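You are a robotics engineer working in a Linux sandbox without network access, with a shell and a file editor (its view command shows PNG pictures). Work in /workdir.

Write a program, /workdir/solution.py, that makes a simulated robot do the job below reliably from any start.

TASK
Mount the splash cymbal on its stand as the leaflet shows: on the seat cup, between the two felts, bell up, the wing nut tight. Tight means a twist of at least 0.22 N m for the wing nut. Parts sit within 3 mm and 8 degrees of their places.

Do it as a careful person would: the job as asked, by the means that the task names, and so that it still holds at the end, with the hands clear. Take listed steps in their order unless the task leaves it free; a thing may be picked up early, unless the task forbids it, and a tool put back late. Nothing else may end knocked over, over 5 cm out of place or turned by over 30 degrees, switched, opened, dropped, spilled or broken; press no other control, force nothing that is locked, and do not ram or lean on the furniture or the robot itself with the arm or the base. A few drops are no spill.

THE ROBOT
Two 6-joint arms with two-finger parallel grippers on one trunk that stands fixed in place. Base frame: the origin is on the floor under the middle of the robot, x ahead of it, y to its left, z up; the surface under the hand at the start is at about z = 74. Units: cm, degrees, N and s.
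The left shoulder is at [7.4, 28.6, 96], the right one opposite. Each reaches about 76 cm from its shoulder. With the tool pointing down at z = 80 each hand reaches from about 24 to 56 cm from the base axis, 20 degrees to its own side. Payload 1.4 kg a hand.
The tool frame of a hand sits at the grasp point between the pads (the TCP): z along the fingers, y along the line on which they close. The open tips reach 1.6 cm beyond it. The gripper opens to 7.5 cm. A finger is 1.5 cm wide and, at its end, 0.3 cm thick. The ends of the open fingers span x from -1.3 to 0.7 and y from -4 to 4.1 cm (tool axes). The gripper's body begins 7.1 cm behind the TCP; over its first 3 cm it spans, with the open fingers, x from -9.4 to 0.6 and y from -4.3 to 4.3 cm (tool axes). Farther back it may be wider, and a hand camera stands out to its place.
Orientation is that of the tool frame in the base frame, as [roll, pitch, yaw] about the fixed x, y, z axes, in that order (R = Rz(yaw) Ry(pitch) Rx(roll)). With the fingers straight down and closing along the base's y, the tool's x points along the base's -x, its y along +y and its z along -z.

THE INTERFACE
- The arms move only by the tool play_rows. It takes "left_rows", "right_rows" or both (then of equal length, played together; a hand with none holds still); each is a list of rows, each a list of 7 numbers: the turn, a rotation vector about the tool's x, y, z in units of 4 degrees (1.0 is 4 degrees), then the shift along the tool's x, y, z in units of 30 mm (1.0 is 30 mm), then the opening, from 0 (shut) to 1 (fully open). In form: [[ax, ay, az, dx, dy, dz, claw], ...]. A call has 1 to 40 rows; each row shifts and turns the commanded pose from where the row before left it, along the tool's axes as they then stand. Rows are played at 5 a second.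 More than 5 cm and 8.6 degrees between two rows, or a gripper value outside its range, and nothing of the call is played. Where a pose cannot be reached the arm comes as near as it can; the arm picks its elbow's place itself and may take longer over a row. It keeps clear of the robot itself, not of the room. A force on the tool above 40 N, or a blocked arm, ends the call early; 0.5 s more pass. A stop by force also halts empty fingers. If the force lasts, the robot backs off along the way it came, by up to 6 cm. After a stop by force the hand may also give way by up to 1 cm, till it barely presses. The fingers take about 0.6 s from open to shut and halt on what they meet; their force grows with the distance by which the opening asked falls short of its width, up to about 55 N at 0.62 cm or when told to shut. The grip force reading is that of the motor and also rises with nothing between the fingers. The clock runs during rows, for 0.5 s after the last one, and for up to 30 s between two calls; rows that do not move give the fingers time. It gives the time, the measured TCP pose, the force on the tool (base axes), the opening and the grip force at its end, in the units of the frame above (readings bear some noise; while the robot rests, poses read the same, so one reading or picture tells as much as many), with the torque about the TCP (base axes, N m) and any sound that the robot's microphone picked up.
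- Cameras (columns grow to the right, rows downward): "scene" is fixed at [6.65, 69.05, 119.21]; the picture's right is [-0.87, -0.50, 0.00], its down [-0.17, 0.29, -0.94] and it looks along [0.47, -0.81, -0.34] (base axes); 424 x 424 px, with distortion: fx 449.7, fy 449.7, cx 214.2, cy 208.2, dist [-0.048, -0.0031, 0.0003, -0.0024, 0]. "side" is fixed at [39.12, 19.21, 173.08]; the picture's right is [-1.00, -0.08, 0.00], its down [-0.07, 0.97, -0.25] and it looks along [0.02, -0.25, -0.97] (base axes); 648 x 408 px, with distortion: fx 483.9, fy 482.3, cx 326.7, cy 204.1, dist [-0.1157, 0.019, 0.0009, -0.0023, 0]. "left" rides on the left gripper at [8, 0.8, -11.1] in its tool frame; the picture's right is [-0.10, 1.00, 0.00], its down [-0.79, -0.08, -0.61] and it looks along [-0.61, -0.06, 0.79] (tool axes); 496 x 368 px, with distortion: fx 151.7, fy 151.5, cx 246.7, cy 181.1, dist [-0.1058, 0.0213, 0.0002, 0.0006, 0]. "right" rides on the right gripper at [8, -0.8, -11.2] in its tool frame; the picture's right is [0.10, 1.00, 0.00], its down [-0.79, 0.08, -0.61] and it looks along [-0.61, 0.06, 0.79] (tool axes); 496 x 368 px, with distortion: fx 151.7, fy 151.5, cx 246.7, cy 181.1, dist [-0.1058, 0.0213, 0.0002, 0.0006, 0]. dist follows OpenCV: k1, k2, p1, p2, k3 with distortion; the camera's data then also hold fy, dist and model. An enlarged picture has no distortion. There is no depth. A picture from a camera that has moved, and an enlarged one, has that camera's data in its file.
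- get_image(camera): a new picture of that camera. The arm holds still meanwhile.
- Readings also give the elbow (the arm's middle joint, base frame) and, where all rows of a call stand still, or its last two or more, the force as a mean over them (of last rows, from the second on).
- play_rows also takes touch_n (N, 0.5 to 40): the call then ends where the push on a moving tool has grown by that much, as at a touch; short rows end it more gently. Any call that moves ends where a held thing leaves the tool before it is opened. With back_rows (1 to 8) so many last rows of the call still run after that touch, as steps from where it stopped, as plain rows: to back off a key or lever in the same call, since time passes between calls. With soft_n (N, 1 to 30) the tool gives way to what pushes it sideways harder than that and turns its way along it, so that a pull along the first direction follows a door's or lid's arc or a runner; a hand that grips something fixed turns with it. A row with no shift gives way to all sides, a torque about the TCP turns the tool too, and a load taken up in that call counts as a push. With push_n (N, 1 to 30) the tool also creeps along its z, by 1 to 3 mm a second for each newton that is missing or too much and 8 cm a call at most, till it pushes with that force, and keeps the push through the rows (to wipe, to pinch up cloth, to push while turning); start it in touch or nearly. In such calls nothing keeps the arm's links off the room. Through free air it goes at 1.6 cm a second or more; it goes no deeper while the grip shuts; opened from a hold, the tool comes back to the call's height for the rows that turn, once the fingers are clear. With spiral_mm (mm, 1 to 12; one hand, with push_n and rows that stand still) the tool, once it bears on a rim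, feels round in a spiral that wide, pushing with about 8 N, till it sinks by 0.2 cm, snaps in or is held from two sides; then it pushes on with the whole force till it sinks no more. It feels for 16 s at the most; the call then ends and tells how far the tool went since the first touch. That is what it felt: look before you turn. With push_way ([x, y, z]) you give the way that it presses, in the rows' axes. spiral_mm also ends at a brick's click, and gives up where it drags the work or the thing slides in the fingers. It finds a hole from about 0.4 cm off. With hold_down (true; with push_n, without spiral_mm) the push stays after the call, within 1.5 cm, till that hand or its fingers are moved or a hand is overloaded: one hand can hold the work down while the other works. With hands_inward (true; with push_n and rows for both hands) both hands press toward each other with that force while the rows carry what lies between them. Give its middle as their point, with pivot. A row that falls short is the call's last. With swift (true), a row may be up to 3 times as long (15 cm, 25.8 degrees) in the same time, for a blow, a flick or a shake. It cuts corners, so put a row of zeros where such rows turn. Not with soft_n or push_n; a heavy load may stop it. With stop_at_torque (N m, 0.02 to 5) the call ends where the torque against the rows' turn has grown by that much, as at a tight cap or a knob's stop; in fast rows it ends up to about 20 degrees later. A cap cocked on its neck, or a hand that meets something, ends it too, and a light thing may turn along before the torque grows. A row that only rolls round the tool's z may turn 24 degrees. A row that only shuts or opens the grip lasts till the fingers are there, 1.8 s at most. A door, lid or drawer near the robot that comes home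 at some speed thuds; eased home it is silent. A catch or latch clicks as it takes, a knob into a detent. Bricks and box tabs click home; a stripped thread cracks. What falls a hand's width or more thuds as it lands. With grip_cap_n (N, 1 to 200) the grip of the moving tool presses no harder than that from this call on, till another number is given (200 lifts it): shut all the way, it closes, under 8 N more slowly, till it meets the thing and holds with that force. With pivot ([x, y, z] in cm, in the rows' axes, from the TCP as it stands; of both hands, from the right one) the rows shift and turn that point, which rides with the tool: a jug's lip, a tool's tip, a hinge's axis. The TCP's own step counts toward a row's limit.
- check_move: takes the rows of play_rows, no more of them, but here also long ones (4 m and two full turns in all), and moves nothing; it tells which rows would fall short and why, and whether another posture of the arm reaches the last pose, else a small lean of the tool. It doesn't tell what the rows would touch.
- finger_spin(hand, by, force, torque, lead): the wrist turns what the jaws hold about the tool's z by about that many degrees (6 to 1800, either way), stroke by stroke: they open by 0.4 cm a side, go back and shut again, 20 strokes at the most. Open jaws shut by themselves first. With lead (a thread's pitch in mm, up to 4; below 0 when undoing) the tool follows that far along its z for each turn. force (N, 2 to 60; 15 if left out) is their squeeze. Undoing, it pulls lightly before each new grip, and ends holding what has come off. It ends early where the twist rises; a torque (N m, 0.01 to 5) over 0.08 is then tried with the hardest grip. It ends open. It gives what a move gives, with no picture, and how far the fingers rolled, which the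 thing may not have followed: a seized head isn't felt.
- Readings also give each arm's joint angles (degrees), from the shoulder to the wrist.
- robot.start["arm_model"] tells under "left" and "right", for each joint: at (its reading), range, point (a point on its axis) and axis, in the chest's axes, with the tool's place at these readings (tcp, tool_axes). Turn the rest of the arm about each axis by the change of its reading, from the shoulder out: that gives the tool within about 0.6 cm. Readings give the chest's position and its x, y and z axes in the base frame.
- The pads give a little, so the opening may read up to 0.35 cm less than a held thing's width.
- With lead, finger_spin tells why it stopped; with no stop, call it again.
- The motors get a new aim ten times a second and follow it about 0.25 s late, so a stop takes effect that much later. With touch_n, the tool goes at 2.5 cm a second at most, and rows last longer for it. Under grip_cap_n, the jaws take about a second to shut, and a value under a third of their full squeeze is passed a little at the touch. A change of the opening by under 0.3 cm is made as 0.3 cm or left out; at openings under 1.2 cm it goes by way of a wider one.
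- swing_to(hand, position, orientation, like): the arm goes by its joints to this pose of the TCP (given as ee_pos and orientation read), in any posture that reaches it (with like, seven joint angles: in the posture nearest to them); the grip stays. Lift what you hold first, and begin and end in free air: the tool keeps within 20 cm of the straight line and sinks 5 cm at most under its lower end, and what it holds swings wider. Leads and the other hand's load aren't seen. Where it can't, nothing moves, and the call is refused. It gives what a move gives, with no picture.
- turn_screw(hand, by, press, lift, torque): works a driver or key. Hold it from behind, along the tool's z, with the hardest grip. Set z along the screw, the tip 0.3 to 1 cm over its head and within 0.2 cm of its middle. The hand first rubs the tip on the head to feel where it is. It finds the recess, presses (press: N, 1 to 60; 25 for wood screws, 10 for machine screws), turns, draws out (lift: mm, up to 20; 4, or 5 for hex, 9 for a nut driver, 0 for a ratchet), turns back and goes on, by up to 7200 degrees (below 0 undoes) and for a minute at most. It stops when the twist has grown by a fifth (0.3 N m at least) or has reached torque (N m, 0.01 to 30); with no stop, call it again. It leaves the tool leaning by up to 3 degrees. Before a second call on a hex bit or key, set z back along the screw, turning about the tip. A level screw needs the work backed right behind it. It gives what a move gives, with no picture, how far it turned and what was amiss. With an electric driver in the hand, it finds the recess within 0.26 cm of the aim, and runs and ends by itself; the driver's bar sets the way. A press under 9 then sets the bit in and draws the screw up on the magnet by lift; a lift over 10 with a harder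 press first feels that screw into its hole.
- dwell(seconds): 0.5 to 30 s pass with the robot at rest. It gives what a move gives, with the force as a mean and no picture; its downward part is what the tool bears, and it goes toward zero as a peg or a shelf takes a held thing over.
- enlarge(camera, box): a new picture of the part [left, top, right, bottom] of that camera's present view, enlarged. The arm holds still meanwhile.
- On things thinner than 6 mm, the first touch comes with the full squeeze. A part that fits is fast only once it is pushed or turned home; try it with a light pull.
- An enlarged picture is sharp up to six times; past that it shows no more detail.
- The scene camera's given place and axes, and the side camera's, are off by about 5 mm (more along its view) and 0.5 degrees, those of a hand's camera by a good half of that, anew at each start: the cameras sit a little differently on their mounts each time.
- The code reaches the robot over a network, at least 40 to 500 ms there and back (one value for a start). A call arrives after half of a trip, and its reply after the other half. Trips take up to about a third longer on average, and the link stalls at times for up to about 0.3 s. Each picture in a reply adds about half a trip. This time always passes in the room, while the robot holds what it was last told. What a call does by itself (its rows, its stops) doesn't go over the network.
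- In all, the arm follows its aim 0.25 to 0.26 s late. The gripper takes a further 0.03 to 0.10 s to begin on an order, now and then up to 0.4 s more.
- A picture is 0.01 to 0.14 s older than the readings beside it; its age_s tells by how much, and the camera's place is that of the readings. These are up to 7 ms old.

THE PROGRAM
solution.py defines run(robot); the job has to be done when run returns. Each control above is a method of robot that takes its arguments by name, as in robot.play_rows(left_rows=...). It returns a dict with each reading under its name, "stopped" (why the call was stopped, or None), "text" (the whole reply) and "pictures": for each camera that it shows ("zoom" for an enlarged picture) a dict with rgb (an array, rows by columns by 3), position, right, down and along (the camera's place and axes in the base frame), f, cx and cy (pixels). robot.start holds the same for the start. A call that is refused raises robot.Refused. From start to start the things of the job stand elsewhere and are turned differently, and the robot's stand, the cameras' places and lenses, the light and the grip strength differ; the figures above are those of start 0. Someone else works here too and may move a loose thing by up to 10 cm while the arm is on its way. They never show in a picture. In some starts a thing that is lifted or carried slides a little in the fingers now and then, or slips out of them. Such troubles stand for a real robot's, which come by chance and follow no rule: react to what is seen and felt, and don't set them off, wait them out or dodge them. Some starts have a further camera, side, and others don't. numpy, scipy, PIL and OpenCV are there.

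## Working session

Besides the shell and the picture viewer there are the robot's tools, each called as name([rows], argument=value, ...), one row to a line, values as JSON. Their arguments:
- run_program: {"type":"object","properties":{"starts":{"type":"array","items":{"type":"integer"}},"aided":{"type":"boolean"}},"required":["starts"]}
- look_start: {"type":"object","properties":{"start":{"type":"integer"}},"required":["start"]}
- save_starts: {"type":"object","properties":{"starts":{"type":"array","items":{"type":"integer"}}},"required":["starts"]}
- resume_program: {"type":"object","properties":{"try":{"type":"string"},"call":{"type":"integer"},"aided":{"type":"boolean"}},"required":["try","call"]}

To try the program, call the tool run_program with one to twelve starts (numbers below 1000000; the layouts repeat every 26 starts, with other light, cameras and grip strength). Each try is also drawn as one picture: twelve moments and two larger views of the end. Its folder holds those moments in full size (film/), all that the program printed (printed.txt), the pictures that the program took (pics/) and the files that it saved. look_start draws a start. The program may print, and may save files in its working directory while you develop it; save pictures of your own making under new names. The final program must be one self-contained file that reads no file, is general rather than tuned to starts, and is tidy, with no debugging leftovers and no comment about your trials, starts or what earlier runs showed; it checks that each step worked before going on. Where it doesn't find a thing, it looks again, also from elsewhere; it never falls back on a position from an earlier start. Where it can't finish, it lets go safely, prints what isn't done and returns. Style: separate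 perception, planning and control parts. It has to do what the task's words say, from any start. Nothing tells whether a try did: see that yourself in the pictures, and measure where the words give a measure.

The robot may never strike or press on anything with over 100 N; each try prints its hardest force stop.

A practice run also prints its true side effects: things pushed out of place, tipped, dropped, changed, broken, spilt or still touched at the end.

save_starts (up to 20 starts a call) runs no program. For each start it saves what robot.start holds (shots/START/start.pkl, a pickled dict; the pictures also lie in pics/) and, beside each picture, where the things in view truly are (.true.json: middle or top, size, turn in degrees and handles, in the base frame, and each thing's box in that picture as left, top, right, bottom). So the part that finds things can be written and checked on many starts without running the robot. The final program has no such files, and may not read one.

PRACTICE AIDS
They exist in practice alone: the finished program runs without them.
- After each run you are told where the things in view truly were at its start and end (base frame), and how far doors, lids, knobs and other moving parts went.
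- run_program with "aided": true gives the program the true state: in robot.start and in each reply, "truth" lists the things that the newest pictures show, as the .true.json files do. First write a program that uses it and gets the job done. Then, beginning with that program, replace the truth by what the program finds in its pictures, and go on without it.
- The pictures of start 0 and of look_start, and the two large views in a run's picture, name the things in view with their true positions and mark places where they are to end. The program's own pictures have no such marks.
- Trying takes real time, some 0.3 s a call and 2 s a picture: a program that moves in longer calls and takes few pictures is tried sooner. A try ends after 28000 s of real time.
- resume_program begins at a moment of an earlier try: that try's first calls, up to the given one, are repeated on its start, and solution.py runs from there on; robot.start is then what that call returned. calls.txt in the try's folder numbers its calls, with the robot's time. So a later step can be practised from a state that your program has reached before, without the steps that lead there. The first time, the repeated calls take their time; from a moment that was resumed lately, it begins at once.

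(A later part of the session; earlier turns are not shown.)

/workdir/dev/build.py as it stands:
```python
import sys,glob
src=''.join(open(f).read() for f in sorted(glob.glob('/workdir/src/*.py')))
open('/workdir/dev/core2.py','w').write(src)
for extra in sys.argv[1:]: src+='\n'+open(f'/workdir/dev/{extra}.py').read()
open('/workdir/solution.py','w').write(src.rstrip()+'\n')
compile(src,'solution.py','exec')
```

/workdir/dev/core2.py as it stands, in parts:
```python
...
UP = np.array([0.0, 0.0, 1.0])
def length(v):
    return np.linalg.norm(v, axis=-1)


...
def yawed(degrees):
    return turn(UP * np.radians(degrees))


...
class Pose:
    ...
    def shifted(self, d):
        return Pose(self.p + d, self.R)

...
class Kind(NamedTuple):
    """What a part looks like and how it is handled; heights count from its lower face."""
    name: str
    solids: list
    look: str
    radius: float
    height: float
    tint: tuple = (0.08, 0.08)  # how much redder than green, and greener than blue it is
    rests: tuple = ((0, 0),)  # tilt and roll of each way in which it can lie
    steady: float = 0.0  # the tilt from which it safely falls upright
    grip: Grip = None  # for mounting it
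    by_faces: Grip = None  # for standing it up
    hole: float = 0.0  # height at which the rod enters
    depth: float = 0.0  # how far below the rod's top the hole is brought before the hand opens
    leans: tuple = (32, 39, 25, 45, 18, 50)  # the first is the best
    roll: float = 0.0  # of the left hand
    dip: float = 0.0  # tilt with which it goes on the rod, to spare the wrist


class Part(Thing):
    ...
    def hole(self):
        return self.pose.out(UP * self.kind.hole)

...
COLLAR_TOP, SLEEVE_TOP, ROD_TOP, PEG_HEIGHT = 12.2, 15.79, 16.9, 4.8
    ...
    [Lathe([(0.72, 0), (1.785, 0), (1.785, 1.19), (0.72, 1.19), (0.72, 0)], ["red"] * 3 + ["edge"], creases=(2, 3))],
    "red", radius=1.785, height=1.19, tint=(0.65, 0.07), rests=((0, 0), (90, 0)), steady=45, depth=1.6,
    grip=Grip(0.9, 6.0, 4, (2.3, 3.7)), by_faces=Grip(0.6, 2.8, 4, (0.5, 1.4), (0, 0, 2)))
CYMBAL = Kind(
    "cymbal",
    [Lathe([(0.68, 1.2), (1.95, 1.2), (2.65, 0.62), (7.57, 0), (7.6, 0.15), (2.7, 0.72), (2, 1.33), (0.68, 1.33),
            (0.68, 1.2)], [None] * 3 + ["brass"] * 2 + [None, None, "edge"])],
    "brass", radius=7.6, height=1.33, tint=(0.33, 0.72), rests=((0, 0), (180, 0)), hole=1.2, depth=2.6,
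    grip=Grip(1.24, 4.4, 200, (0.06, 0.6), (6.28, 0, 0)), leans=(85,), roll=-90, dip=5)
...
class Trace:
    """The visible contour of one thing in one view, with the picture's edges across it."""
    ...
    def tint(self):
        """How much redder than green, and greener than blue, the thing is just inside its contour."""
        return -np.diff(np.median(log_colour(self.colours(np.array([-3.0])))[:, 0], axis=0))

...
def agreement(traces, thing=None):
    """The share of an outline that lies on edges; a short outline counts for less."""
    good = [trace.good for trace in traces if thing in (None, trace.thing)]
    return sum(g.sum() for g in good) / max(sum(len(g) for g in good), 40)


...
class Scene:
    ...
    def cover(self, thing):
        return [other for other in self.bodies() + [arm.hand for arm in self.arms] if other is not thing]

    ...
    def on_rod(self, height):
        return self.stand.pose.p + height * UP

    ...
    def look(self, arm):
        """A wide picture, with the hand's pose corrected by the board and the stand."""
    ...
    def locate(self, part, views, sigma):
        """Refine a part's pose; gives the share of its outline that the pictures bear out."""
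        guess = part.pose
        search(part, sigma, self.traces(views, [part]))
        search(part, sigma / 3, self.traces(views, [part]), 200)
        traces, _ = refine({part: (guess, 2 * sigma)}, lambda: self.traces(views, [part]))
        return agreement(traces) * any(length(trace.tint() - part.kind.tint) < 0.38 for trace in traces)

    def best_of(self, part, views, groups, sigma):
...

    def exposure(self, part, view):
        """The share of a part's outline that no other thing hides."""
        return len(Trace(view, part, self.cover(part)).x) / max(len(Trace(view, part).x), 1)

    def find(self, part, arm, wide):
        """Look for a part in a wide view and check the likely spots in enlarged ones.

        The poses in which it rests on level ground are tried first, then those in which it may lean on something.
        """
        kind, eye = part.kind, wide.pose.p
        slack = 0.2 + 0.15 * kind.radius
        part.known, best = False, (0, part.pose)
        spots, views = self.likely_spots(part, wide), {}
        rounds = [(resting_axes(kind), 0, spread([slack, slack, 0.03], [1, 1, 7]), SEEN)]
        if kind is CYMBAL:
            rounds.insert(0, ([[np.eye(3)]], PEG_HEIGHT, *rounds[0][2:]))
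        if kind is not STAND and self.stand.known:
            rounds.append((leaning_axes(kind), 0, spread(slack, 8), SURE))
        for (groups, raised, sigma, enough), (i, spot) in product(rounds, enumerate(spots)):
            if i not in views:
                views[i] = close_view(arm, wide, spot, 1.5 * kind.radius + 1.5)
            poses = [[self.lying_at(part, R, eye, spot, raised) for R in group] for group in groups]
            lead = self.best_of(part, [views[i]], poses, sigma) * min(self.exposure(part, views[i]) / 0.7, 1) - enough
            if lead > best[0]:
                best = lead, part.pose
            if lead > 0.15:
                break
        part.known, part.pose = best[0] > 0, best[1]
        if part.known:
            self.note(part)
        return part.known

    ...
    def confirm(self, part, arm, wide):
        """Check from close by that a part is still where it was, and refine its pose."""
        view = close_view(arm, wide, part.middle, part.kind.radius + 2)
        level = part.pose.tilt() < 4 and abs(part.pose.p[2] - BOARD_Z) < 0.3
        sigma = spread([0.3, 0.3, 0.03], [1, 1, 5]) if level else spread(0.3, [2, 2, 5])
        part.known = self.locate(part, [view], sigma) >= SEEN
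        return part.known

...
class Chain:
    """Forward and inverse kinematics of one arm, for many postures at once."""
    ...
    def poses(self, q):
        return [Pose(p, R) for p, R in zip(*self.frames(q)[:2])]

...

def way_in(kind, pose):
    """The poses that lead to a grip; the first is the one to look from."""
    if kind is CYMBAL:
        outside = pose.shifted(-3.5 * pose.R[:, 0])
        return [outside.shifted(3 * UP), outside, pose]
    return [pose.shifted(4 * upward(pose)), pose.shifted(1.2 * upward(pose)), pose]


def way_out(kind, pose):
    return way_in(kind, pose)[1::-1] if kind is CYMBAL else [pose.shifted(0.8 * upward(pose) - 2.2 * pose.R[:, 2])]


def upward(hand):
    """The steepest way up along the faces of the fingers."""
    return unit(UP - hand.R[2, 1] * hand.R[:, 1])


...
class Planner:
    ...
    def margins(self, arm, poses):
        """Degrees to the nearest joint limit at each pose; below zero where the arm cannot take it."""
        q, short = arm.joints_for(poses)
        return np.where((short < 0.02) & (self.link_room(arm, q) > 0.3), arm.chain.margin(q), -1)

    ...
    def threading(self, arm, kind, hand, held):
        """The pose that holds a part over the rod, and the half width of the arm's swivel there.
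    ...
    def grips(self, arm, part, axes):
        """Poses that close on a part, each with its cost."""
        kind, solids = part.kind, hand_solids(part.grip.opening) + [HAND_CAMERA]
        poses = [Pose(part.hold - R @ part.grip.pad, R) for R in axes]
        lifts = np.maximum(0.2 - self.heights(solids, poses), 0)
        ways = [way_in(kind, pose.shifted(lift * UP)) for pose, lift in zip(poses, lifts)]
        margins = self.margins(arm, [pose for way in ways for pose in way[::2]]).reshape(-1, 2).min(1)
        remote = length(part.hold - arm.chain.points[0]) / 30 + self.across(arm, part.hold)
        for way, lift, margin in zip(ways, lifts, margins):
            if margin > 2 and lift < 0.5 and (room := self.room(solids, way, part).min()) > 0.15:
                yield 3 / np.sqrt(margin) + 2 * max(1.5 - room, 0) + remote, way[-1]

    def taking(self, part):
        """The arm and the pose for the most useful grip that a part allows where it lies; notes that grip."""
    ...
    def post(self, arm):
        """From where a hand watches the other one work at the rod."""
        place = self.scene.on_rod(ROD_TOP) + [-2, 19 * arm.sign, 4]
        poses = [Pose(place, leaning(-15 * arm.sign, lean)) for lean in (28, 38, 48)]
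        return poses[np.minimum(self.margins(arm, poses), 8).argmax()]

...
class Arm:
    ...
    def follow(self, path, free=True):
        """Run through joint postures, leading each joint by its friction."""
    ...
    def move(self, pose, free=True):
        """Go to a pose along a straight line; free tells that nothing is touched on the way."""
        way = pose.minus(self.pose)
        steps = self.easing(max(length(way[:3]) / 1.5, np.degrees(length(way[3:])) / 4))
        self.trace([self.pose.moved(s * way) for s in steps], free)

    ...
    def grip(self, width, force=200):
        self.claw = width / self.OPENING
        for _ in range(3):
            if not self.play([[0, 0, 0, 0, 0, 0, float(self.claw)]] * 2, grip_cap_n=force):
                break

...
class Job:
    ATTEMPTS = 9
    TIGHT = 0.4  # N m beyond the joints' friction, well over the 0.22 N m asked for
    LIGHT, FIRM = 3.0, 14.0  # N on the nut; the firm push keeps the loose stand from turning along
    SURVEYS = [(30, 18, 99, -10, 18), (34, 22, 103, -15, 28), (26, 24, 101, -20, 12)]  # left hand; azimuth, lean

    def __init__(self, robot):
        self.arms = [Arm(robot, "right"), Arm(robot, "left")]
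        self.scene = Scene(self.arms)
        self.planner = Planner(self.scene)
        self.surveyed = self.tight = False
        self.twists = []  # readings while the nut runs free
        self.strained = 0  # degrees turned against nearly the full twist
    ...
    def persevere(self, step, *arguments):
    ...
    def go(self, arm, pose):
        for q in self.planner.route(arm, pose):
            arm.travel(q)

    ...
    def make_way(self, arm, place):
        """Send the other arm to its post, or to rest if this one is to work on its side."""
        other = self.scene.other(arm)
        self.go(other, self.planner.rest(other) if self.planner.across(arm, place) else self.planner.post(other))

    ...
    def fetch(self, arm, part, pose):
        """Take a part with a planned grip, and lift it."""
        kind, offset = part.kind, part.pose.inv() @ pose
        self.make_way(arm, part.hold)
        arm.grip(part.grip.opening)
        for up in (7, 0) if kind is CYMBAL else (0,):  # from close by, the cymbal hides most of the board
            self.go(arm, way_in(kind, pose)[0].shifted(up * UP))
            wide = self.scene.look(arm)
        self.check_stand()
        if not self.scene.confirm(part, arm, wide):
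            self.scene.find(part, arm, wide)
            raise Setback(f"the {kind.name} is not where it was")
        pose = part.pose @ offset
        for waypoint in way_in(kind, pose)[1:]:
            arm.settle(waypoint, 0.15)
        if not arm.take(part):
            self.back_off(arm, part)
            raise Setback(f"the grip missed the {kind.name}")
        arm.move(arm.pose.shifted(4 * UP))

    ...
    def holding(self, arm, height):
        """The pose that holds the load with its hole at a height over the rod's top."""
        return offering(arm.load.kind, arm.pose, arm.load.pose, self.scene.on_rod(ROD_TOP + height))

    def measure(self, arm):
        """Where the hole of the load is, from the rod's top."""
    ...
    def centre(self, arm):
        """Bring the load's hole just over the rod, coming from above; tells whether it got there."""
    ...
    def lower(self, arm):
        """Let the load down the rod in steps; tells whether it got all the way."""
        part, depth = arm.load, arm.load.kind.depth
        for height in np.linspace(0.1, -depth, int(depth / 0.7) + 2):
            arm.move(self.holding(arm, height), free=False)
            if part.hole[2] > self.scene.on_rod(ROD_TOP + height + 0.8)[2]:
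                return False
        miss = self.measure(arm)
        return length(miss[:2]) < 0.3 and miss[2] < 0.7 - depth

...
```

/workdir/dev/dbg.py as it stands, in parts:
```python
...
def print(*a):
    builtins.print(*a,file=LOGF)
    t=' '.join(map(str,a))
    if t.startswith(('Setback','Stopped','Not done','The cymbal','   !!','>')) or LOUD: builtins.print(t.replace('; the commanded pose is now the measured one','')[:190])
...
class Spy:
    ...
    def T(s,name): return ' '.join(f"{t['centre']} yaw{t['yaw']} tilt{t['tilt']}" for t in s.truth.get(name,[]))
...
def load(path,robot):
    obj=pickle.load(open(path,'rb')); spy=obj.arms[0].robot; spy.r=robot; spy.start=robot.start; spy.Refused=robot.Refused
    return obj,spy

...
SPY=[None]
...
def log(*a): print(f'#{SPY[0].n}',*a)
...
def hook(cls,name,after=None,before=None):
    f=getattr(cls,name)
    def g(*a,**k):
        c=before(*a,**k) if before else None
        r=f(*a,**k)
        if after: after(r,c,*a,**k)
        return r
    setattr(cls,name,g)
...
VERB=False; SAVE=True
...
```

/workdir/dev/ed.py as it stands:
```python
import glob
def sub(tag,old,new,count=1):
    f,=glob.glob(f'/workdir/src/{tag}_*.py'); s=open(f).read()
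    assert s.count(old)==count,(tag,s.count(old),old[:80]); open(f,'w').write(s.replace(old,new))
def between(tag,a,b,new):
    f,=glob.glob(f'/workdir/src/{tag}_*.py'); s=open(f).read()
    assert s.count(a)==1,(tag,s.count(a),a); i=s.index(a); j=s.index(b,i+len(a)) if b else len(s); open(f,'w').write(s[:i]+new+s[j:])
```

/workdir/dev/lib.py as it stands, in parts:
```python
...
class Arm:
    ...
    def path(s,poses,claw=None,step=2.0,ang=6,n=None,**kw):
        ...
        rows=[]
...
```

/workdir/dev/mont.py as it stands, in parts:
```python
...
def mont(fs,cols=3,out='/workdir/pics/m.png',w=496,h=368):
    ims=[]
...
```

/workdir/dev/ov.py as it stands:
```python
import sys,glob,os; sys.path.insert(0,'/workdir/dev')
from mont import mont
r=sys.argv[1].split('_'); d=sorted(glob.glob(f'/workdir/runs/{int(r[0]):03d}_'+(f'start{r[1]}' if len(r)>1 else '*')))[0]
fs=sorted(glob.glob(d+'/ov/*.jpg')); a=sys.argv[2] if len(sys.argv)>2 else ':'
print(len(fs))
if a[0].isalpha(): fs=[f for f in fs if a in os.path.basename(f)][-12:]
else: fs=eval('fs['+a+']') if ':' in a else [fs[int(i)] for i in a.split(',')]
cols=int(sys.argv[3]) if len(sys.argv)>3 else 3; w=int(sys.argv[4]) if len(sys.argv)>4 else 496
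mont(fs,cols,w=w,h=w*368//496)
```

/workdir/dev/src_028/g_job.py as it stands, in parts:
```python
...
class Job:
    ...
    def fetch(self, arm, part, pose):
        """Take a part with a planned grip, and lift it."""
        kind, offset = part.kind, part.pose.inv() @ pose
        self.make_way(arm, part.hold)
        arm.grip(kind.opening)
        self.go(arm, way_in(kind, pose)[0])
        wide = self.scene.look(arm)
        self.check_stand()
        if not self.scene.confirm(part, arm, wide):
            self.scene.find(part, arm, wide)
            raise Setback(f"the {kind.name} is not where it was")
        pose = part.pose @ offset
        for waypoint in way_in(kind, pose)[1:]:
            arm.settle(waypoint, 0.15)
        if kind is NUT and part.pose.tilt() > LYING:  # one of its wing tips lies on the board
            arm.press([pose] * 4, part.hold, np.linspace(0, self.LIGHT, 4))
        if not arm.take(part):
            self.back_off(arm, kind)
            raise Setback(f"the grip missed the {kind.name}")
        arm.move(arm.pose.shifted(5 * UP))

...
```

```bash
cd /workdir; python3 - <<'E'
import sys; sys.path.insert(0,'dev')
from ed import *
sub('d','''        return agreement(traces) * any(length(trace.tint() - part.kind.tint) < 0.38 for trace in traces)
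''','''        return agreement(traces)
''')
between('d','    def exposure(self, part, view):','    def find(','''    def credit(self, part, view):
        """How far a fit is believed: less where other things hide much of it, not at all if its colour is wrong."""
        trace = Trace(view, part, self.cover(part))
        if not len(trace.x) or length(trace.tint() - part.kind.tint) > 0.38:
            return 0.0
        return min(len(trace.x) / len(Trace(view, part).x) / 0.7, 1)

''')
sub('d','min(self.exposure(part, views[i]) / 0.7, 1) - enough','self.credit(part, views[i]) - enough')
sub('b','tint: tuple = (0.08, 0.08)','tint: tuple = (0.1, 0.12)')
sub('b','tint=(0.65, 0.07)','tint=(0.6, 0.08)')
sub('b','tint=(0.33, 0.72)','tint=(0.33, 0.68)')
E
cat > dev/x_cymview.py <<'E'
def _do(self):
    global VERB
    self.persevere(self.survey); sc=self.scene; c=sc.cymbal; P0=c.pose
    arm,pose=self.planner.taking(c); self.make_way(arm,c.hold); arm.grip(c.grip.opening); VERB=True
    for up,inw,back in (9,4,0),(12,8,0),(8,4,5),(10,9,4),(7,7,3),(13,4,2):
        V=pose.shifted(up*UP+inw*pose.R[:,0]-back*pose.R[:,2])
        m=self.planner.margins(arm,[V])[0]; log('view',up,inw,back,m)
        if m<0: continue
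        self.go(arm,V); w=sc.look(arm); sc.confirm(c,arm,w); c.pose=P0; c.known=True
Job.do=_do; SAVE=False
E
python3 dev/build.py dbg x_cymview
```

```text
(no output)
```

run_program(starts=[27,32], aided=true)

```text
start 27: the program ran to its end; ended at 52 s after 35 calls; force stops 0; side effects: none; picture: runs/035_start27/film.png
truly, at the start (base frame, cm): seat cup middle [45.5, -15.5, 76.7], turned -90.0 degrees; cymbal felt middle [55.1, -17.3, 75.5], turned 28.0 degrees; splash cymbal middle [50.0, 15.0, 80.4], turned -90.0 degrees; cymbal felt middle [54.0, -24.0, 75.5], turned -90.0 degrees; wing nut middle [45.0, -24.0, 76.1], turned -65.0 degrees; cymbal stand middle [50.0, -3.0, 83.3], turned -90.0 degrees; grey parts board middle [50.0, -3.0, 77.8], turned -90.0 degrees
truly, at the end (base frame, cm): seat cup middle [45.5, -15.5, 76.7], turned -90.0 degrees; cymbal felt middle [55.1, -17.3, 75.5], turned 28.0 degrees; splash cymbal middle [50.0, 15.0, 80.4], turned -90.0 degrees; cymbal felt middle [54.0, -24.0, 75.5], turned -90.0 degrees; wing nut middle [45.0, -24.0, 76.1], turned -65.0 degrees; address label middle [46.3, 64.0, 81.5], turned -90.0 degrees; label feeder middle [50.6, 64.0, 77.7], turned -90.0 degrees
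Not done: the seat cup is not mounted, the felt is not mounted, the cymbal is not mounted, the felt is not mounted, the wing nut is not mounted, the wing nut is not tight.

start 32: the program ran to its end; ended at 58 s after 37 calls; force stops 0; side effects: none; picture: runs/035_start32/film.png
truly, at the start (base frame, cm): seat cup middle [37.0, -6.3, 76.7], turned -19.0 degrees; cymbal felt middle [45.0, -5.5, 75.5], turned -90.0 degrees; splash cymbal middle [40.0, 25.0, 80.4], turned -90.0 degrees; cymbal felt middle [42.6, -15.4, 75.5], turned 73.0 degrees; wing nut middle [35.0, -14.0, 76.1], turned -65.0 degrees; cymbal stand middle [40.0, 7.0, 83.3], turned -90.0 degrees; grey parts board middle [40.0, 7.0, 77.8], turned -90.0 degrees; leaflet middle [73.0, -0.6, 87.3], turned -91.0 degrees
truly, at the end (base frame, cm): seat cup middle [37.0, -6.3, 76.7], turned -19.0 degrees; cymbal felt middle [45.0, -5.5, 75.5], turned -90.0 degrees; splash cymbal middle [40.0, 25.0, 80.4], turned -90.0 degrees; cymbal felt middle [42.6, -15.4, 75.5], turned 73.0 degrees; wing nut middle [35.0, -14.0, 76.1], turned -65.0 degrees; cymbal stand middle [40.0, 7.0, 83.3], turned -90.0 degrees; grey parts board middle [40.0, 7.0, 77.8], turned -90.0 degrees; address label middle [36.3, 74.0, 81.5], turned -90.0 degrees
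Not done: the seat cup is not mounted, the felt is not mounted, the cymbal is not mounted, the felt is not mounted, the wing nut is not mounted, the wing nut is not tight.
```

```bash
cd /workdir; for s in 27 32; do tail -20 runs/035_start$s/log.txt | cut -c1-150; done; python3 dev/ov.py 35_27 confirm 3 500
```

```text
#14 view 9 4 0 23.45653905171765
#16 look l board 0.98 stand 0.81 d [ 0.74 -0.25  0.33] [-0.15  0.39  0.33]
#17 confirm cymbal l az-60 l84 True 0.94 [-0.09 -0.09  0.  ] t0 [array([0.32, 0.65], dtype=float32)]
#17 view 12 8 0 25.301974656354567
#19 look l board 0.99 stand 0.92 d [-0.01  0.2  -0.07] [ 0.15 -0.07  0.26]
#20 confirm cymbal l az-60 l85 True 0.98 [-0.17 -0.1  -0.  ] t0 [array([0.31, 0.7 ], dtype=float32)]
#20 view 8 4 5 16.493884863785144
#22 look l board 0.98 stand 0.91 d [-0.04 -0.24  0.16] [-0.2   0.18  0.02]
#23 confirm cymbal l az-60 l85 True 0.96 [-0.17 -0.11  0.02] t0 [array([0.37, 0.65], dtype=float32)]
#23 view 10 9 4 20.208112028819546
#25 look l board 0.97 stand 0.88 d [ 0.04  0.17 -0.02] [0.14 0.02 0.27]
#26 confirm cymbal l az-60 l85 True 0.93 [-0.22 -0.1   0.05] t0 [array([0.36, 0.68], dtype=float32)]
#26 view 7 7 3 19.51805153048413
#28 look l board 0.99 stand 0.95 d [-0.02  0.08  0.06] [0.01 0.06 0.05]
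#29 confirm cymbal l az-60 l85 True 0.93 [-0.23 -0.12  0.04] t0 [array([0.35, 0.61], dtype=float32)]
#29 view 13 4 2 20.080739291638256
#31 look l board 0.98 stand 0.88 d [-0.04 -0.16  0.01] [-0.    0.01 -0.12]
#32 confirm cymbal l az-60 l85 True 0.97 [-0.22 -0.11  0.07] t0 [array([0.32, 0.72], dtype=float32)]
Not done: the seat cup is not mounted, the felt is not mounted, the cymbal is not mounted, the felt is not mounted, the wing nut is not mounted, the w
#34 end 52.0
#15 view 9 4 0 16.001410983595957
#18 look l board 1.00 stand 0.74 d [ 0.78 -0.1   0.04] [-0.01 -0.35  0.29]
#19 confirm cymbal l az-50 l85 True 0.99 [ 0.11 -0.01 -0.19] t0 [array([0.32, 0.67], dtype=float32)]
#19 view 12 8 0 17.316063963856976
#21 look l board 1.00 stand 0.84 d [-0.    0.26  0.01] [-0.11 -0.04  0.  ]
#22 confirm cymbal l az-50 l85 True 0.90 [ 0.05  0.04 -0.16] t0 [array([0.35, 0.69], dtype=float32)]
#22 view 8 4 5 7.133756958368504
#24 look l board 0.97 stand 0.88 d [ 0.03 -0.17  0.16] [-0.27 -0.11  0.11]
#25 confirm cymbal l az-50 l85 True 1.00 [-0.    0.02 -0.16] t0 [array([0.35, 0.67], dtype=float32)]
#25 view 10 9 4 10.03503304675561
#27 look l board 0.99 stand 0.86 d [-0.02  0.13 -0.01] [0.03 0.04 0.13]
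#28 confirm cymbal l az-50 l85 True 0.98 [-0.03  0.01 -0.11] t0 [array([0.34, 0.71], dtype=float32)]
#28 view 7 7 3 11.30375892974313
#30 look l board 0.98 stand 0.93 d [0.01 0.06 0.1 ] [-0.05 -0.03  0.09]
#31 confirm cymbal l az-50 l85 True 0.96 [-0.04  0.   -0.12] t0 [array([0.35, 0.68], dtype=float32)]
#31 view 13 4 2 11.887653135433485
#33 look l board 1.00 stand 0.91 d [-0.03  0.09  0.01] [ 0.07 -0.01  0.02]
#34 confirm cymbal l az-50 l85 True 1.00 [-0.06 -0.   -0.07] t0 [array([0.33, 0.69], dtype=float32)]
Not done: the seat cup is not mounted, the felt is not mounted, the cymbal is not mounted, the felt is not mounted, the wing nut is not mounted, the w
#36 end 58.0
20
```

View /workdir/pics/m.png

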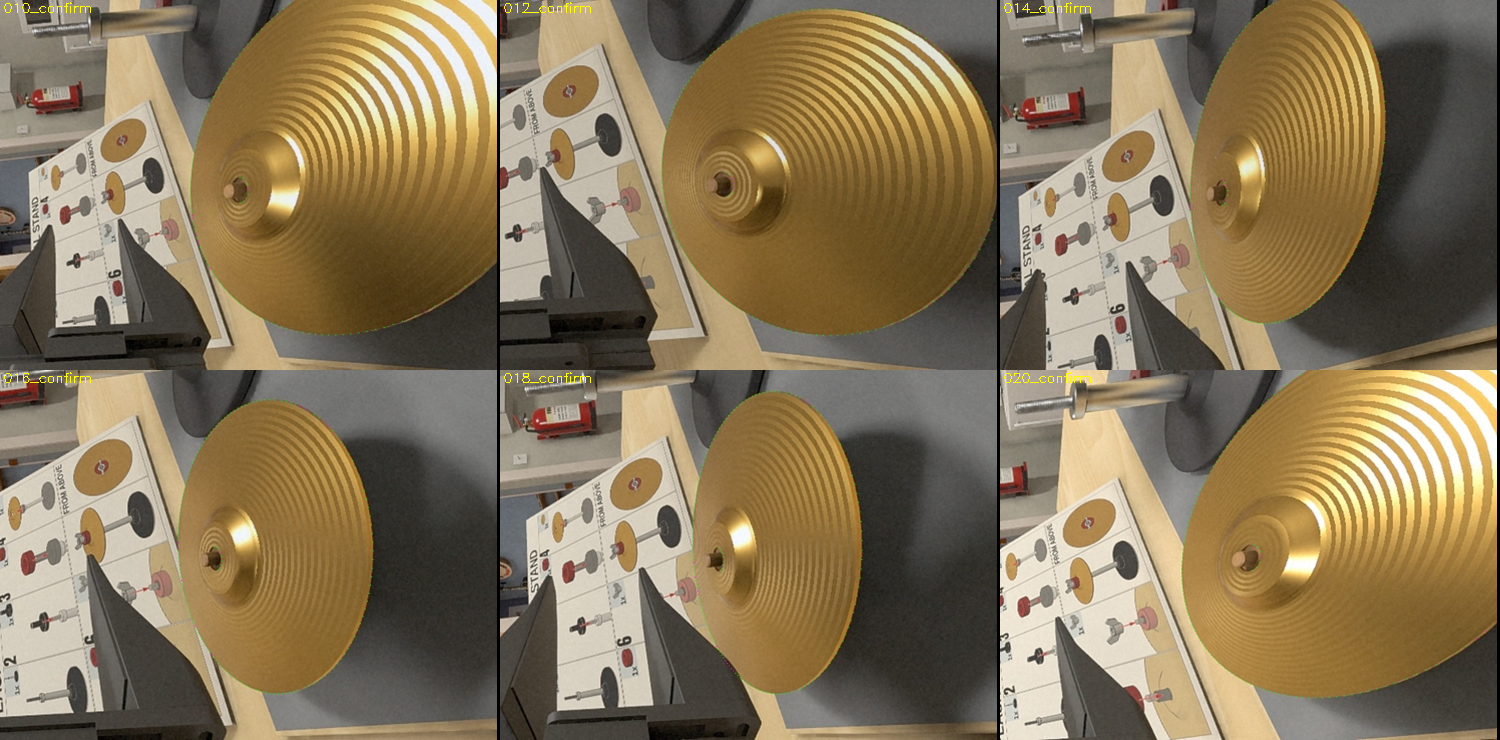

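```bash
cd /workdir; python3 - <<'E'
import sys; sys.path.insert(0,'dev')
from ed import *
between('e','def way_in(kind, pose):','def upward(','''def way_in(kind, pose):
    """The poses that lead to a grip; the first is the one to look from."""
    if kind is CYMBAL:
        inward, ahead = pose.R[:, 0], pose.R[:, 2]
        return [pose.shifted(d) for d in (9 * UP + 4 * inward - 2 * ahead, 7 * UP - 3.5 * inward, -3.5 * inward, 0)]
    return [pose.shifted(height * upward(pose)) for height in (4, 1.2, 0)]


def way_out(kind, pose):
    if kind is CYMBAL:
        return [pose.shifted(up * UP - 3.5 * pose.R[:, 0]) for up in (0, 3)]
    return [pose.shifted(0.8 * upward(pose) - 2.2 * pose.R[:, 2])]


''')
sub('e','margins = self.margins(arm, [pose for way in ways for pose in way[::2]]).reshape(-1, 2).min(1)','margins = np.minimum(*(self.margins(arm, [way[end] for way in ways]) for end in (0, -1)))')
sub('g','''        for up in (7, 0) if kind is CYMBAL else (0,):  # from close by, the cymbal hides most of the board
            self.go(arm, way_in(kind, pose)[0].shifted(up * UP))
            wide = self.scene.look(arm)
''','''        self.go(arm, way_in(kind, pose)[0])
        wide = self.scene.look(arm)
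''')
sub('g','''        """Let the load down the rod in steps; tells whether it got all the way."""
        part, depth = arm.load, arm.load.kind.depth
        for height in np.linspace(0.1, -depth, int(depth / 0.7) + 2):
            arm.move(self.holding(arm, height), free=False)
            if part.hole[2] > self.scene.on_rod(ROD_TOP + height + 0.8)[2]:
                return False
''','''        """Let the load down the rod in steps, stirring it where it catches; tells whether it got all the way."""
        part, depth = arm.load, arm.load.kind.depth
        for height in np.linspace(0.1, -depth, int(depth / 0.7) + 2):
            goal, level = self.holding(arm, height), self.scene.on_rod(ROD_TOP + height)[2]
            arm.move(goal, free=False)
            if part.hole[2] > level + 0.4:
                arm.trace([goal.shifted(d) for d in self.STIR], free=False)
            if part.hole[2] > level + 0.7:
                return False
''')
sub('g','''    SURVEYS =''','''    STIR = [0.3 * np.sin(np.pi * s) * yawed(1080 * s)[:, 0] for s in np.linspace(0, 1, 25)]
    SURVEYS =''')
E
cat dev/x_res.py; ls runs/034_start27/*.pkl runs/034_start32/*.pkl
cat > dev/x_off.py <<'E'
# threading with a deliberate sideways error, again and again
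def _thread(self,arm,part):
    other=self.scene.other(arm)
    self.go(arm,self.planner.threading(arm,part.kind,arm.pose,part.pose)[0]); self.go(other,self.planner.post(other)); self.measure(arm)
    H=Job.holding
    for k in range(8):
        self.go(arm,self.planner.threading(arm,part.kind,arm.pose,part.pose)[0])
        d=0.17*yawed(45*k)[:,0]
        self.centre(arm); Job.holding=lambda s,a,h:H(s,a,h).shifted(d); n=len(STIRS)
        ok=self.lower(arm); Job.holding=H
        print('> off',part.kind.name,d,ok,STIRS[n:],SPY[0].T('cymbal stand'))
        arm.move(self.holding(arm,1.5),free=False)
    raise SystemExit
STIRS=[]
hook(Arm,'trace',lambda r,c,a,P,free=True:len(P)==25 and not free and STIRS.append((round(c,2),round(a.pose.p[2]-P[-1].p[2],2))),lambda a,P,free=True:a.pose.p[2]-P[-1].p[2])
_t0=Job.thread
def _t(self,arm,part):
    if part.kind.name in OFF:
        try: _thread(self,arm,part)
        except SystemExit: pass
    _t0(self,arm,part)
Job.thread=_t; OFF=('seat cup','cymbal')
def _do(self):
    self.persevere(self.survey)
    for part in self.scene.parts[:3]: self.persevere(self.mount,part)
Job.do=_do; SAVE=False
E
python3 dev/build.py dbg x_off; python3 dev/t_plan.py 0 1 2 4 5 11 | grep -i "cymbal\|FAIL"
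```

```text
def run(robot):
    job=resume(robot,STATE)
    for a in job.arms:
        if not hasattr(a.friction,'centre'): a.friction=Friction(); a.chain.low[2]=np.radians(Chain.STRETCHED)
    job.__dict__.setdefault('strained',0)
    def survey(j): pass
    Job.survey=survey
    for step in job.do, job.leave:
        try: step()
        except Setback as e: print('Stopped',e)
    print(job.undone()); log('end')
runs/034_start27/follow.pkl
runs/034_start27/state_0_survey.pkl
runs/034_start27/state_12_mount0.pkl
runs/034_start27/state_140_mount2.pkl
runs/034_start27/state_351_withdraw.pkl
runs/034_start27/state_70_mount1.pkl
runs/034_start32/follow.pkl
runs/034_start32/state_0_survey.pkl
runs/034_start32/state_129_mount2.pkl
runs/034_start32/state_13_mount0.pkl
runs/034_start32/state_190_mount3.pkl
runs/034_start32/state_279_fasten4.pkl
runs/034_start32/state_686_withdraw.pkl
runs/034_start32/state_77_mount1.pkl
   cymbal    left az -60 lean 85 m 14 room 4.0 0.2s -> az -70 lean 85 35.0 [1 c0.0 0.0s][1 c0.0 0.1s][3 c0.0 0.2s][0 c0.0 0.0s] gap 5.8
   cymbal    left az -60 lean 85 m 23 room 4.0 0.2s -> az -38 lean 85 57.5 [1 c0.0 0.0s][1 c0.0 0.1s][3 c0.0 0.2s][0 c0.0 0.0s] gap 5.4
   cymbal    left az -50 lean 85 m 17 room 4.1 0.2s -> az -60 lean 85 35.0 [1 c0.0 0.0s][1 c0.0 0.1s][3 c0.0 0.2s][0 c0.0 0.0s] gap 5.8
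   cymbal    left az -50 lean 85 m 16 room 4.1 0.1s -> az -70 lean 85 25.0 [1 c0.0 0.0s][1 c0.0 0.1s][3 c0.0 0.2s][0 c0.0 0.0s] gap 5.9
   cymbal    left az -50 lean 85 m 10 room 4.1 0.1s -> az -78 lean 85 22.5 [1 c0.0 0.0s][1 c0.0 0.1s][3 c0.0 0.2s][0 c0.0 0.0s] gap 5.9
   cymbal    left az -60 lean 85 m 20 room 4.0 0.2s -> az -35 lean 85 55.0 [1 c0.0 0.0s][1 c0.0 0.1s][3 c0.0 0.2s][0 c0.0 0.0s] gap 5.3
```

run_program(starts=[27,4], aided=true)

```text
start 27: the program ran to its end; ended at 547 s after 411 calls; force stops 0; side effects: none; picture: runs/036_start27/film.png
truly, at the start (base frame, cm): seat cup middle [45.5, -15.5, 76.7], turned -90.0 degrees; cymbal felt middle [55.1, -17.3, 75.5], turned 28.0 degrees; splash cymbal middle [50.0, 15.0, 80.4], turned -90.0 degrees; cymbal felt middle [54.0, -24.0, 75.5], turned -90.0 degrees; wing nut middle [45.0, -24.0, 76.1], turned -65.0 degrees; cymbal stand middle [50.0, -3.0, 83.3], turned -90.0 degrees; grey parts board middle [50.0, -3.0, 77.8], turned -90.0 degrees
truly, at the end (base frame, cm): seat cup middle [50.0, -3.0, 88.9], turned -81.0 degrees; cymbal felt middle [50.0, -3.0, 88.6], turned 19.0 degrees; splash cymbal middle [50.1, 15.0, 80.4], turned -91.0 degrees; cymbal felt middle [54.0, -24.0, 75.5], turned -90.0 degrees; wing nut middle [45.0, -24.0, 76.1], turned -65.0 degrees; address label middle [46.3, 64.0, 81.5], turned -90.0 degrees; label feeder middle [50.6, 64.0, 77.7], turned -90.0 degrees
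> off seat cup [0.17 0.   0.  ] False [(np.float64(0.52), np.float64(0.49)), (np.float64(1.18), np.float64(1.14))] [50.0, -3.0, 83.3] yaw-90.0 tilt0
> off seat cup [0.12 0.12 0.  ] True [(np.float64(0.51), np.float64(-0.35))] [50.0, -3.0, 83.3] yaw-90.0 tilt0
> off seat cup [0.   0.17 0.  ] True [] [50.0, -3.0, 83.3] yaw-90.0 tilt0
> off seat cup [-0.12  0.12  0.  ] False [(np.float64(0.64), np.float64(0.57)), (np.float64(1.22), np.float64(1.24))] [50.0, -3.0, 83.3] yaw-90.0 tilt0
> off seat cup [-0.17  0.    0.  ] True [(np.float64(0.54), np.float64(-0.12)), (np.float64(0.45), np.float64(-0.25))] [50.0, -3.0, 83.3] yaw-90.0 tilt0
> off seat cup [-0.12 -0.12  0.  ] True [] [50.0, -3.0, 83.3] yaw-90.0 tilt0
> off seat cup [-0.   -0.17  0.  ] True [] [50.0, -3.0, 83.3] yaw-90.0 tilt0
> off seat cup [ 0.12 -0.12  0.  ] False [(np.float64(0.66), np.float64(0.6)), (np.float64(1.26), np.float64(1.24))] [50.0, -3.0, 83.3] yaw-90.0 tilt0
Setback: the cymbal is not where it was.
Setback: the cymbal cannot be gripped.
Setback: the cymbal cannot be gripped.
Setback: the cymbal is not where it was.
Setback: the cymbal is not where it was.
Setback: the cymbal is not where it was.
Setback: the cymbal is not where it was.
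Setback: the right hand met something.
Setback: the cymbal is not where it was.
Stopped: the cymbal is not where it was.
Not done: the cymbal is not mounted, the felt is not mounted, the wing nut is not mounted, the wing nut is not tight.

start 4: the program ran to its end; ended at 547 s after 464 calls; force stops 0; side effects: none; picture: runs/036_start4/film.png
truly, at the start (base frame, cm): seat cup middle [39.7, -7.1, 76.7], turned -104.0 degrees; cymbal felt middle [50.0, -5.5, 75.5], turned -90.0 degrees; splash cymbal middle [45.0, 25.0, 80.4], turned -90.0 degrees; cymbal felt middle [47.3, -12.1, 75.5], turned 96.0 degrees; wing nut middle [40.0, -14.0, 76.1], turned -65.0 degrees; cymbal stand middle [45.0, 7.0, 83.3], turned -90.0 degrees; grey parts board middle [45.0, 7.0, 77.8], turned -90.0 degrees
truly, at the end (base frame, cm): seat cup middle [45.2, 7.1, 88.9], turned -121.0 degrees; cymbal felt middle [45.2, 7.0, 88.6], turned -109.0 degrees; splash cymbal middle [45.0, 25.0, 80.4], turned -90.0 degrees; cymbal felt middle [47.3, -12.1, 75.5], turned 96.0 degrees; wing nut middle [40.0, -14.0, 76.1], turned -65.0 degrees; cymbal stand middle [45.1, 7.1, 83.3], turned -90.0 degrees; grey parts board middle [45.0, 7.0, 77.8], turned -90.0 degrees; address label middle [41.3, 74.0, 81.5], turned -90.0 degrees
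> off seat cup [0.17 0.   0.  ] False [(np.float64(0.66), np.float64(0.62)), (np.float64(1.24), np.float64(1.25))] [45.0, 7.0, 83.3] yaw-90.0 tilt0
> off seat cup [0.12 0.12 0.  ] True [(np.float64(0.54), np.float64(0.53)), (np.float64(1.14), np.float64(-0.18)), (np.float64(0.46), np.float64(-0.24)), (np.float64(0.59), np.float64(-0.12)
> off seat cup [0.   0.17 0.  ] True [(np.float64(0.62), np.float64(-0.26))] [45.0, 7.0, 83.3] yaw-90.0 tilt0
> off seat cup [-0.12  0.12  0.  ] True [(np.float64(0.59), np.float64(-0.08))] [45.0, 7.0, 83.3] yaw-90.0 tilt0
> off seat cup [-0.17  0.    0.  ] True [] [45.0, 7.0, 83.3] yaw-90.0 tilt0
> off seat cup [-0.12 -0.12  0.  ] True [] [45.0, 7.0, 83.3] yaw-90.0 tilt0
> off seat cup [-0.   -0.17  0.  ] True [(np.float64(0.39), np.float64(-0.01))] [45.0, 7.0, 83.3] yaw-90.0 tilt0
> off seat cup [ 0.12 -0.12  0.  ] True [] [45.0, 7.0, 83.3] yaw-90.0 tilt0
Setback: the right hand met something.
Setback: the right hand met something.
Setback: the right hand met something.
Setback: the right hand met something.
Setback: the right hand met something.
Setback: the right hand met something.
Setback: the right hand met something.
Setback: the right hand met something.
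Setback: the right hand met something.
Stopped: the right hand met something.
Not done: the cymbal is not mounted, the felt is not mounted, the wing nut is not mounted, the wing nut is not tight.
```

```bash
cd /workdir; for s in 27 4; do echo == $s; awk '/gauge felt/{l=NR} {a[NR]=$0} END{for(i=l;i<=NR;i++)print a[i]}' runs/036_start$s/log.txt | cut -c1-190 | head -42; done
```

```text
== 27
#327 gauge felt True 0.79 rod 0.87 hole [ 0.    0.03 -3.77] t0.8 y29 d [0.   0.02 0.04] | truth [50.0, -3.0, 88.6] y19.0 t0 tint [0.68 0.17] [0.49 0.11]
#331 look l board 0.05 stand 0.39 d [0. 0. 0.] [0. 0. 0.]
#332 confirm cymbal l az-48 l84 False 0.21 [-0.02  0.11  0.62] t6 [array([0.24, 0.36], dtype=float32)]
#334 find cymbal l True 0.62 [0.26 0.45] [56.35  1.37 76.88] t1 y-3 | truth [50.0, 15.0, 80.4] y-90.0 t0
Setback: the cymbal is not where it was.
Setback: the cymbal cannot be gripped.
#336 look l board 0.91 stand 0.83 d [-0.93 -0.52 -0.6 ] [-1.33  1.64  0.66]
#338 find cymbal l True 0.96 [0.24 0.58] [50.44 15.02 79.36] t178 y-176 | truth [50.0, 15.0, 80.4] y-90.0 t0
Setback: the cymbal cannot be gripped.
#341 find cymbal l True 0.99 [0.31 0.75] [50.26 15.05 80.39] t2 y2 | truth [50.0, 15.0, 80.4] y-90.0 t0
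#345 look l board 0.02 stand 0.40 d [0. 0. 0.] [0. 0. 0.]
#346 confirm cymbal l az-50 l85 False 0.24 [ 0.31 -0.05  0.31] t6 [array([0.25, 0.4 ], dtype=float32)]
#348 find cymbal l True 0.95 [0.28 0.38] [50.47 10.57 80.86] t14 y168 | truth [50.0, 15.0, 80.4] y-90.0 t0
Setback: the cymbal is not where it was.
#352 look l board 0.20 stand 0.00 d [0. 0. 0.] [0. 0. 0.]
#353 confirm cymbal l az19 l72 False 0.31 [ 0.28 -0.12  0.78] t14 [array([0.18, 0.63], dtype=float32)]
#355 find cymbal l True 0.97 [0.17 0.32] [46.7  13.23 81.45] t11 y-170 | truth [50.0, 15.0, 80.4] y-90.0 t0
Setback: the cymbal is not where it was.
#359 look l board 0.09 stand 0.45 d [0. 0. 0.] [0. 0. 0.]
#360 confirm cymbal l az-60 l95 False 0.24 [ 0.17 -0.16  0.8 ] t13 [array([0.13, 0.1 ], dtype=float32)]
#362 find cymbal l True 0.96 [0.36 0.61] [49.94  9.79 79.15] t55 y69 | truth [50.0, 15.0, 80.4] y-90.0 t0
Setback: the cymbal is not where it was.
#366 look l board 0.75 stand 0.78 d [0.79 0.66 0.84] [ 0.46 -0.72 -1.42]
#367 confirm cymbal l az-20 l31 False 0.26 [-0.26  0.05  0.29] t53 [array([0.16, 0.75], dtype=float32)]
#368 find cymbal l True 0.89 [0.32 0.77] [50.31 14.9  80.35] t2 y2 | truth [50.0, 15.0, 80.4] y-90.0 t0
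Setback: the cymbal is not where it was.
#374 confirm cymbal r az-10 l85 True 0.85 [-0.17  0.1   0.05] t0 [array([0.35, 0.69], dtype=float32)]
#382 take True w 0.16 F [-0.3, -1.0, 0.5] off [ 0.04 -0.09 -0.11]
Setback: the right hand met something.
#400 find cymbal r True 0.93 [0.32 0.68] [50.28 14.97 80.36] t0 y-3 | truth [50.1, 15.0, 80.4] y-91.0 t0
#405 look l board 0.09 stand 0.41 d [0. 0. 0.] [0. 0. 0.]
#406 confirm cymbal l az-50 l85 False 0.21 [ 0.65 -0.11  0.2 ] t5 [array([0.26, 0.52], dtype=float32)]
#408 find cymbal l True 0.96 [0.33 0.62] [50.82 11.02 80.93] t13 y134 | truth [50.1, 15.0, 80.4] y-91.0 t0
Setback: the cymbal is not where it was.
Stopped: the cymbal is not where it was.
Not done: the cymbal is not mounted, the felt is not mounted, the wing nut is not mounted, the wing nut is not tight.
#410 end 546.9
== 4
#368 gauge felt True 0.53 rod 0.75 hole [-0.08 -0.08 -3.75] t0.9 y41 d [-0.08 -0.09  0.06] | truth [45.0, 7.0, 88.6] y-77.0 t0 tint [0.68 0.08] [0.52 0.06]
#375 confirm cymbal r az10 l85 True 0.96 [-0.09 -0.07 -0.08] t0 [array([0.33, 0.69], dtype=float32)]
Setback: the right hand met something.
#384 confirm cymbal r az10 l85 True 0.95 [0.01 0.   0.02] t0 [array([0.33, 0.68], dtype=float32)]
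Setback: the right hand met something.
#394 confirm cymbal r az10 l85 True 0.96 [-0. -0. -0.] t0 [array([0.32, 0.7 ], dtype=float32)]
Setback: the right hand met something.
#405 confirm cymbal r az10 l85 True 0.94 [-0.01 -0.02 -0.  ] t0 [array([0.33, 0.68], dtype=float32)]
Setback: the right hand met something.
#416 confirm cymbal r az10 l85 True 0.93 [0.01 0.01 0.01] t0 [array([0.33, 0.69], dtype=float32)]
Setback: the right hand met something.
#425 confirm cymbal r az10 l85 True 0.96 [ 0. -0.  0.] t0 [array([0.33, 0.69], dtype=float32)]
Setback: the right hand met something.
#436 confirm cymbal r az10 l85 True 0.91 [ 0.01 -0.    0.01] t0 [array([0.32, 0.7 ], dtype=float32)]
Setback: the right hand met something.
#447 confirm cymbal r az10 l85 True 0.96 [-0.01 -0.01  0.  ] t0 [array([0.33, 0.7 ], dtype=float32)]
Setback: the right hand met something.
#456 confirm cymbal r az10 l85 True 0.96 [ 0.   -0.01  0.02] t0 [array([0.33, 0.7 ], dtype=float32)]
Setback: the right hand met something.
Stopped: the right hand met something.
Not done: the cymbal is not mounted, the felt is not mounted, the wing nut is not mounted, the wing nut is not tight.
#463 end 546.7
```

```bash
cd /workdir; ls runs/036_start27/ov | grep -v gauge | tail -32 | head -8; python3 - <<'E'
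import sys,glob; sys.path.insert(0,'dev')
from mont import mont
fs=[f for f in sorted(glob.glob('runs/036_start27/ov/*.jpg')) if 'gauge' not in f]
i=[k for k,f in enumerate(fs) if 'confirm' in f][2]
mont(fs[i-1:i+1]+sorted(glob.glob('runs/036_start4/film/*.png'))[-3:-1],2,w=700,h=520)
E
python3 - <<'E'
import pickle,sys,numpy as np
sys.path.insert(0,'/workdir/dev')
from core2 import *
np.set_printoptions(precision=1,suppress=True,linewidth=200)
FL=pickle.load(open('/workdir/runs/036_start4/follow.pkl','rb'))
st=pickle.load(open('/workdir/shots/4/start.pkl','rb'))
for f in FL:
    if 368<=f['n']<=392:
        ch=Chain(st,f['side']); P=ch.poses(f['q'])[0]; G=ch.poses(f['path'][-1])[0]; P0=ch.poses(f['q0'])[0]
        print(f['n'],f['side'][0],f['free'],P.p,'want',G.p-P0.p,'miss',P.p-G.p,'q',np.degrees(f['q']),'lag',np.degrees(f['aim']-f['q']),f['F'])
E
```

```text
002_board.jpg
003_find_cymbal.jpg
004_find_stand.jpg
005_find_seat cup.jpg
006_find_felt.jpg
007_find_felt.jpg
008_find_wing nut.jpg
009_confirm.jpg
369 l True [ 27.   38.3 100.4] want [-16.3  12.7   3.6] miss [-0.  -0.   0.3] q [-18.8 -16.1 112.3  67.3  88.8 -19.6] lag [-0.1 -0.2  0.4  0.4  0.4 -0.2] [0.3, 0.1, 1.1]
371 r True [ 39.7   0.4 100.3] want [-5.4 -4.5  5.9] miss [0.1 0.  0. ] q [41.8 25.7 69.2 58.  90.1  2.9] lag [ 0.1 -1.4  0.8  0.6  0.6  0. ] [1.7, 1.0, 1.0]
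372 r True [ 46.4  22.4 100. ] want [ 6.5 22.  -0.3] miss [ 0.2 -0.1 -0. ] q [ 61.   46.6  80.2 -23.7 140.1  98.1] lag [ 0.2  0.2  1.4 -1.2  0.5 -0.2] [-0.3, -0.6, 0.4]
373 r True [46.1 22.6 89. ] want [ -0.2   0.2 -11. ] miss [-0.1  0.   0. ] q [ 61.3  59.9  83.1 -40.  140.2  97.7] lag [ 0.1  0.6  1.1 -1.6 -0.3 -0.6] [-0.4, -0.1, 1.2]
376 r True [48.7 15.4 86.2] want [ 2.8 -7.2 -2.7] miss [-0.2  0.1 -0.1] q [ 54.3  56.7  98.6 -52.  133.2  98.1] lag [-0.4 -1.7  1.2 -0.5 -0.5 -0.1] [2.4, 1.7, -2.4]
377 r True [48.9 15.3 86.3] want [ 0.3 -0.1  0.2] miss [-0.1 -0.  -0. ] q [ 54.1  56.1  98.6 -50.9 133.   97.7] lag [-0.5 -1.4  0.2 -0.3 -0.6 -0.7] [0.1, 0.2, -1.2]
379 r False [48.9 15.3 86.4] want [-1.1 -0.9  0.8] miss [-0.   0.   0.1] q [ 54.1  56.1  98.7 -51.3 132.9  97.6] lag [-0.1 -1.5  1.   0.2 -0.4  0.1] [0.9, 0.5, -0.9]
380 l True [26.9 38.1 99.6] want [ 0.  -0.2 -0.3] miss [-0.1 -0.1 -0.5] q [-17.4 -14.3 112.7  67.6  90.4 -17.6] lag [0.2 0.3 0.2 0.1 0.5 0.5] [0.0, 0.0, 0.4]
382 r True [46.  22.2 89. ] want [-3.1  7.   2.3] miss [ 0.1 -0.1  0.3] q [ 61.4  59.4  84.4 -40.9 140.4  98.6] lag [ 0.   0.6  0.2 -0.5  0.2 -0.3] [-0.3, -1.9, 1.2]
385 r True [48.9 15.4 86.1] want [ 3.  -6.9 -2.7] miss [-0.1  0.1 -0.2] q [ 54.2  57.2  98.2 -52.7 133.3  96.6] lag [-0.4 -1.4  1.4 -1.7 -0.8 -0.5] [0.7, 1.3, -1.3]
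386 r True [49.  15.4 86.5] want [ 0.1 -0.1  0.3] miss [-0.   0.1  0.1] q [ 54.   57.2  98.4 -54.  132.8  96.8] lag [-0.4 -1.4  1.3 -1.  -0.5  0.1] [0.5, 1.7, -1.5]
387 r True [49.  15.2 86.3] want [ 0.  -0.1 -0.1] miss [-0.  -0.1 -0.1] q [ 53.9  57.1  98.7 -53.7 132.9  96.9] lag [-0.4 -1.4  1.  -0.3  0.1  0. ] [1.0, 0.8, -1.2]
389 r False [49.  15.2 86.2] want [-0.8 -0.8  0.6] miss [ 0. -0. -0.] q [ 53.9  57.4  98.7 -54.6 132.7  96.9] lag [-0.3 -1.7  1.2  0.4 -0.4  0.1] [0.1, 1.2, -1.9]
390 l True [ 27.1  38.  100.5] want [0.1 0.  0.5] miss [ 0.1 -0.1  0.4] q [-17.2 -15.9 112.1  67.5  90.4 -17.2] lag [ 0.1 -0.3 -0.1 -0.6  0.5  0.3] [-0.9, -0.3, 0.7]
392 r True [46.  22.3 89. ] want [-3.2  7.1  2.5] miss [ 0.2 -0.   0.2] q [ 61.3  59.6  84.3 -41.1 140.3  98.8] lag [ 0.1  0.4  0.4 -0.5  0.3 -0.3] [-0.6, -1.6, 1.1]
```

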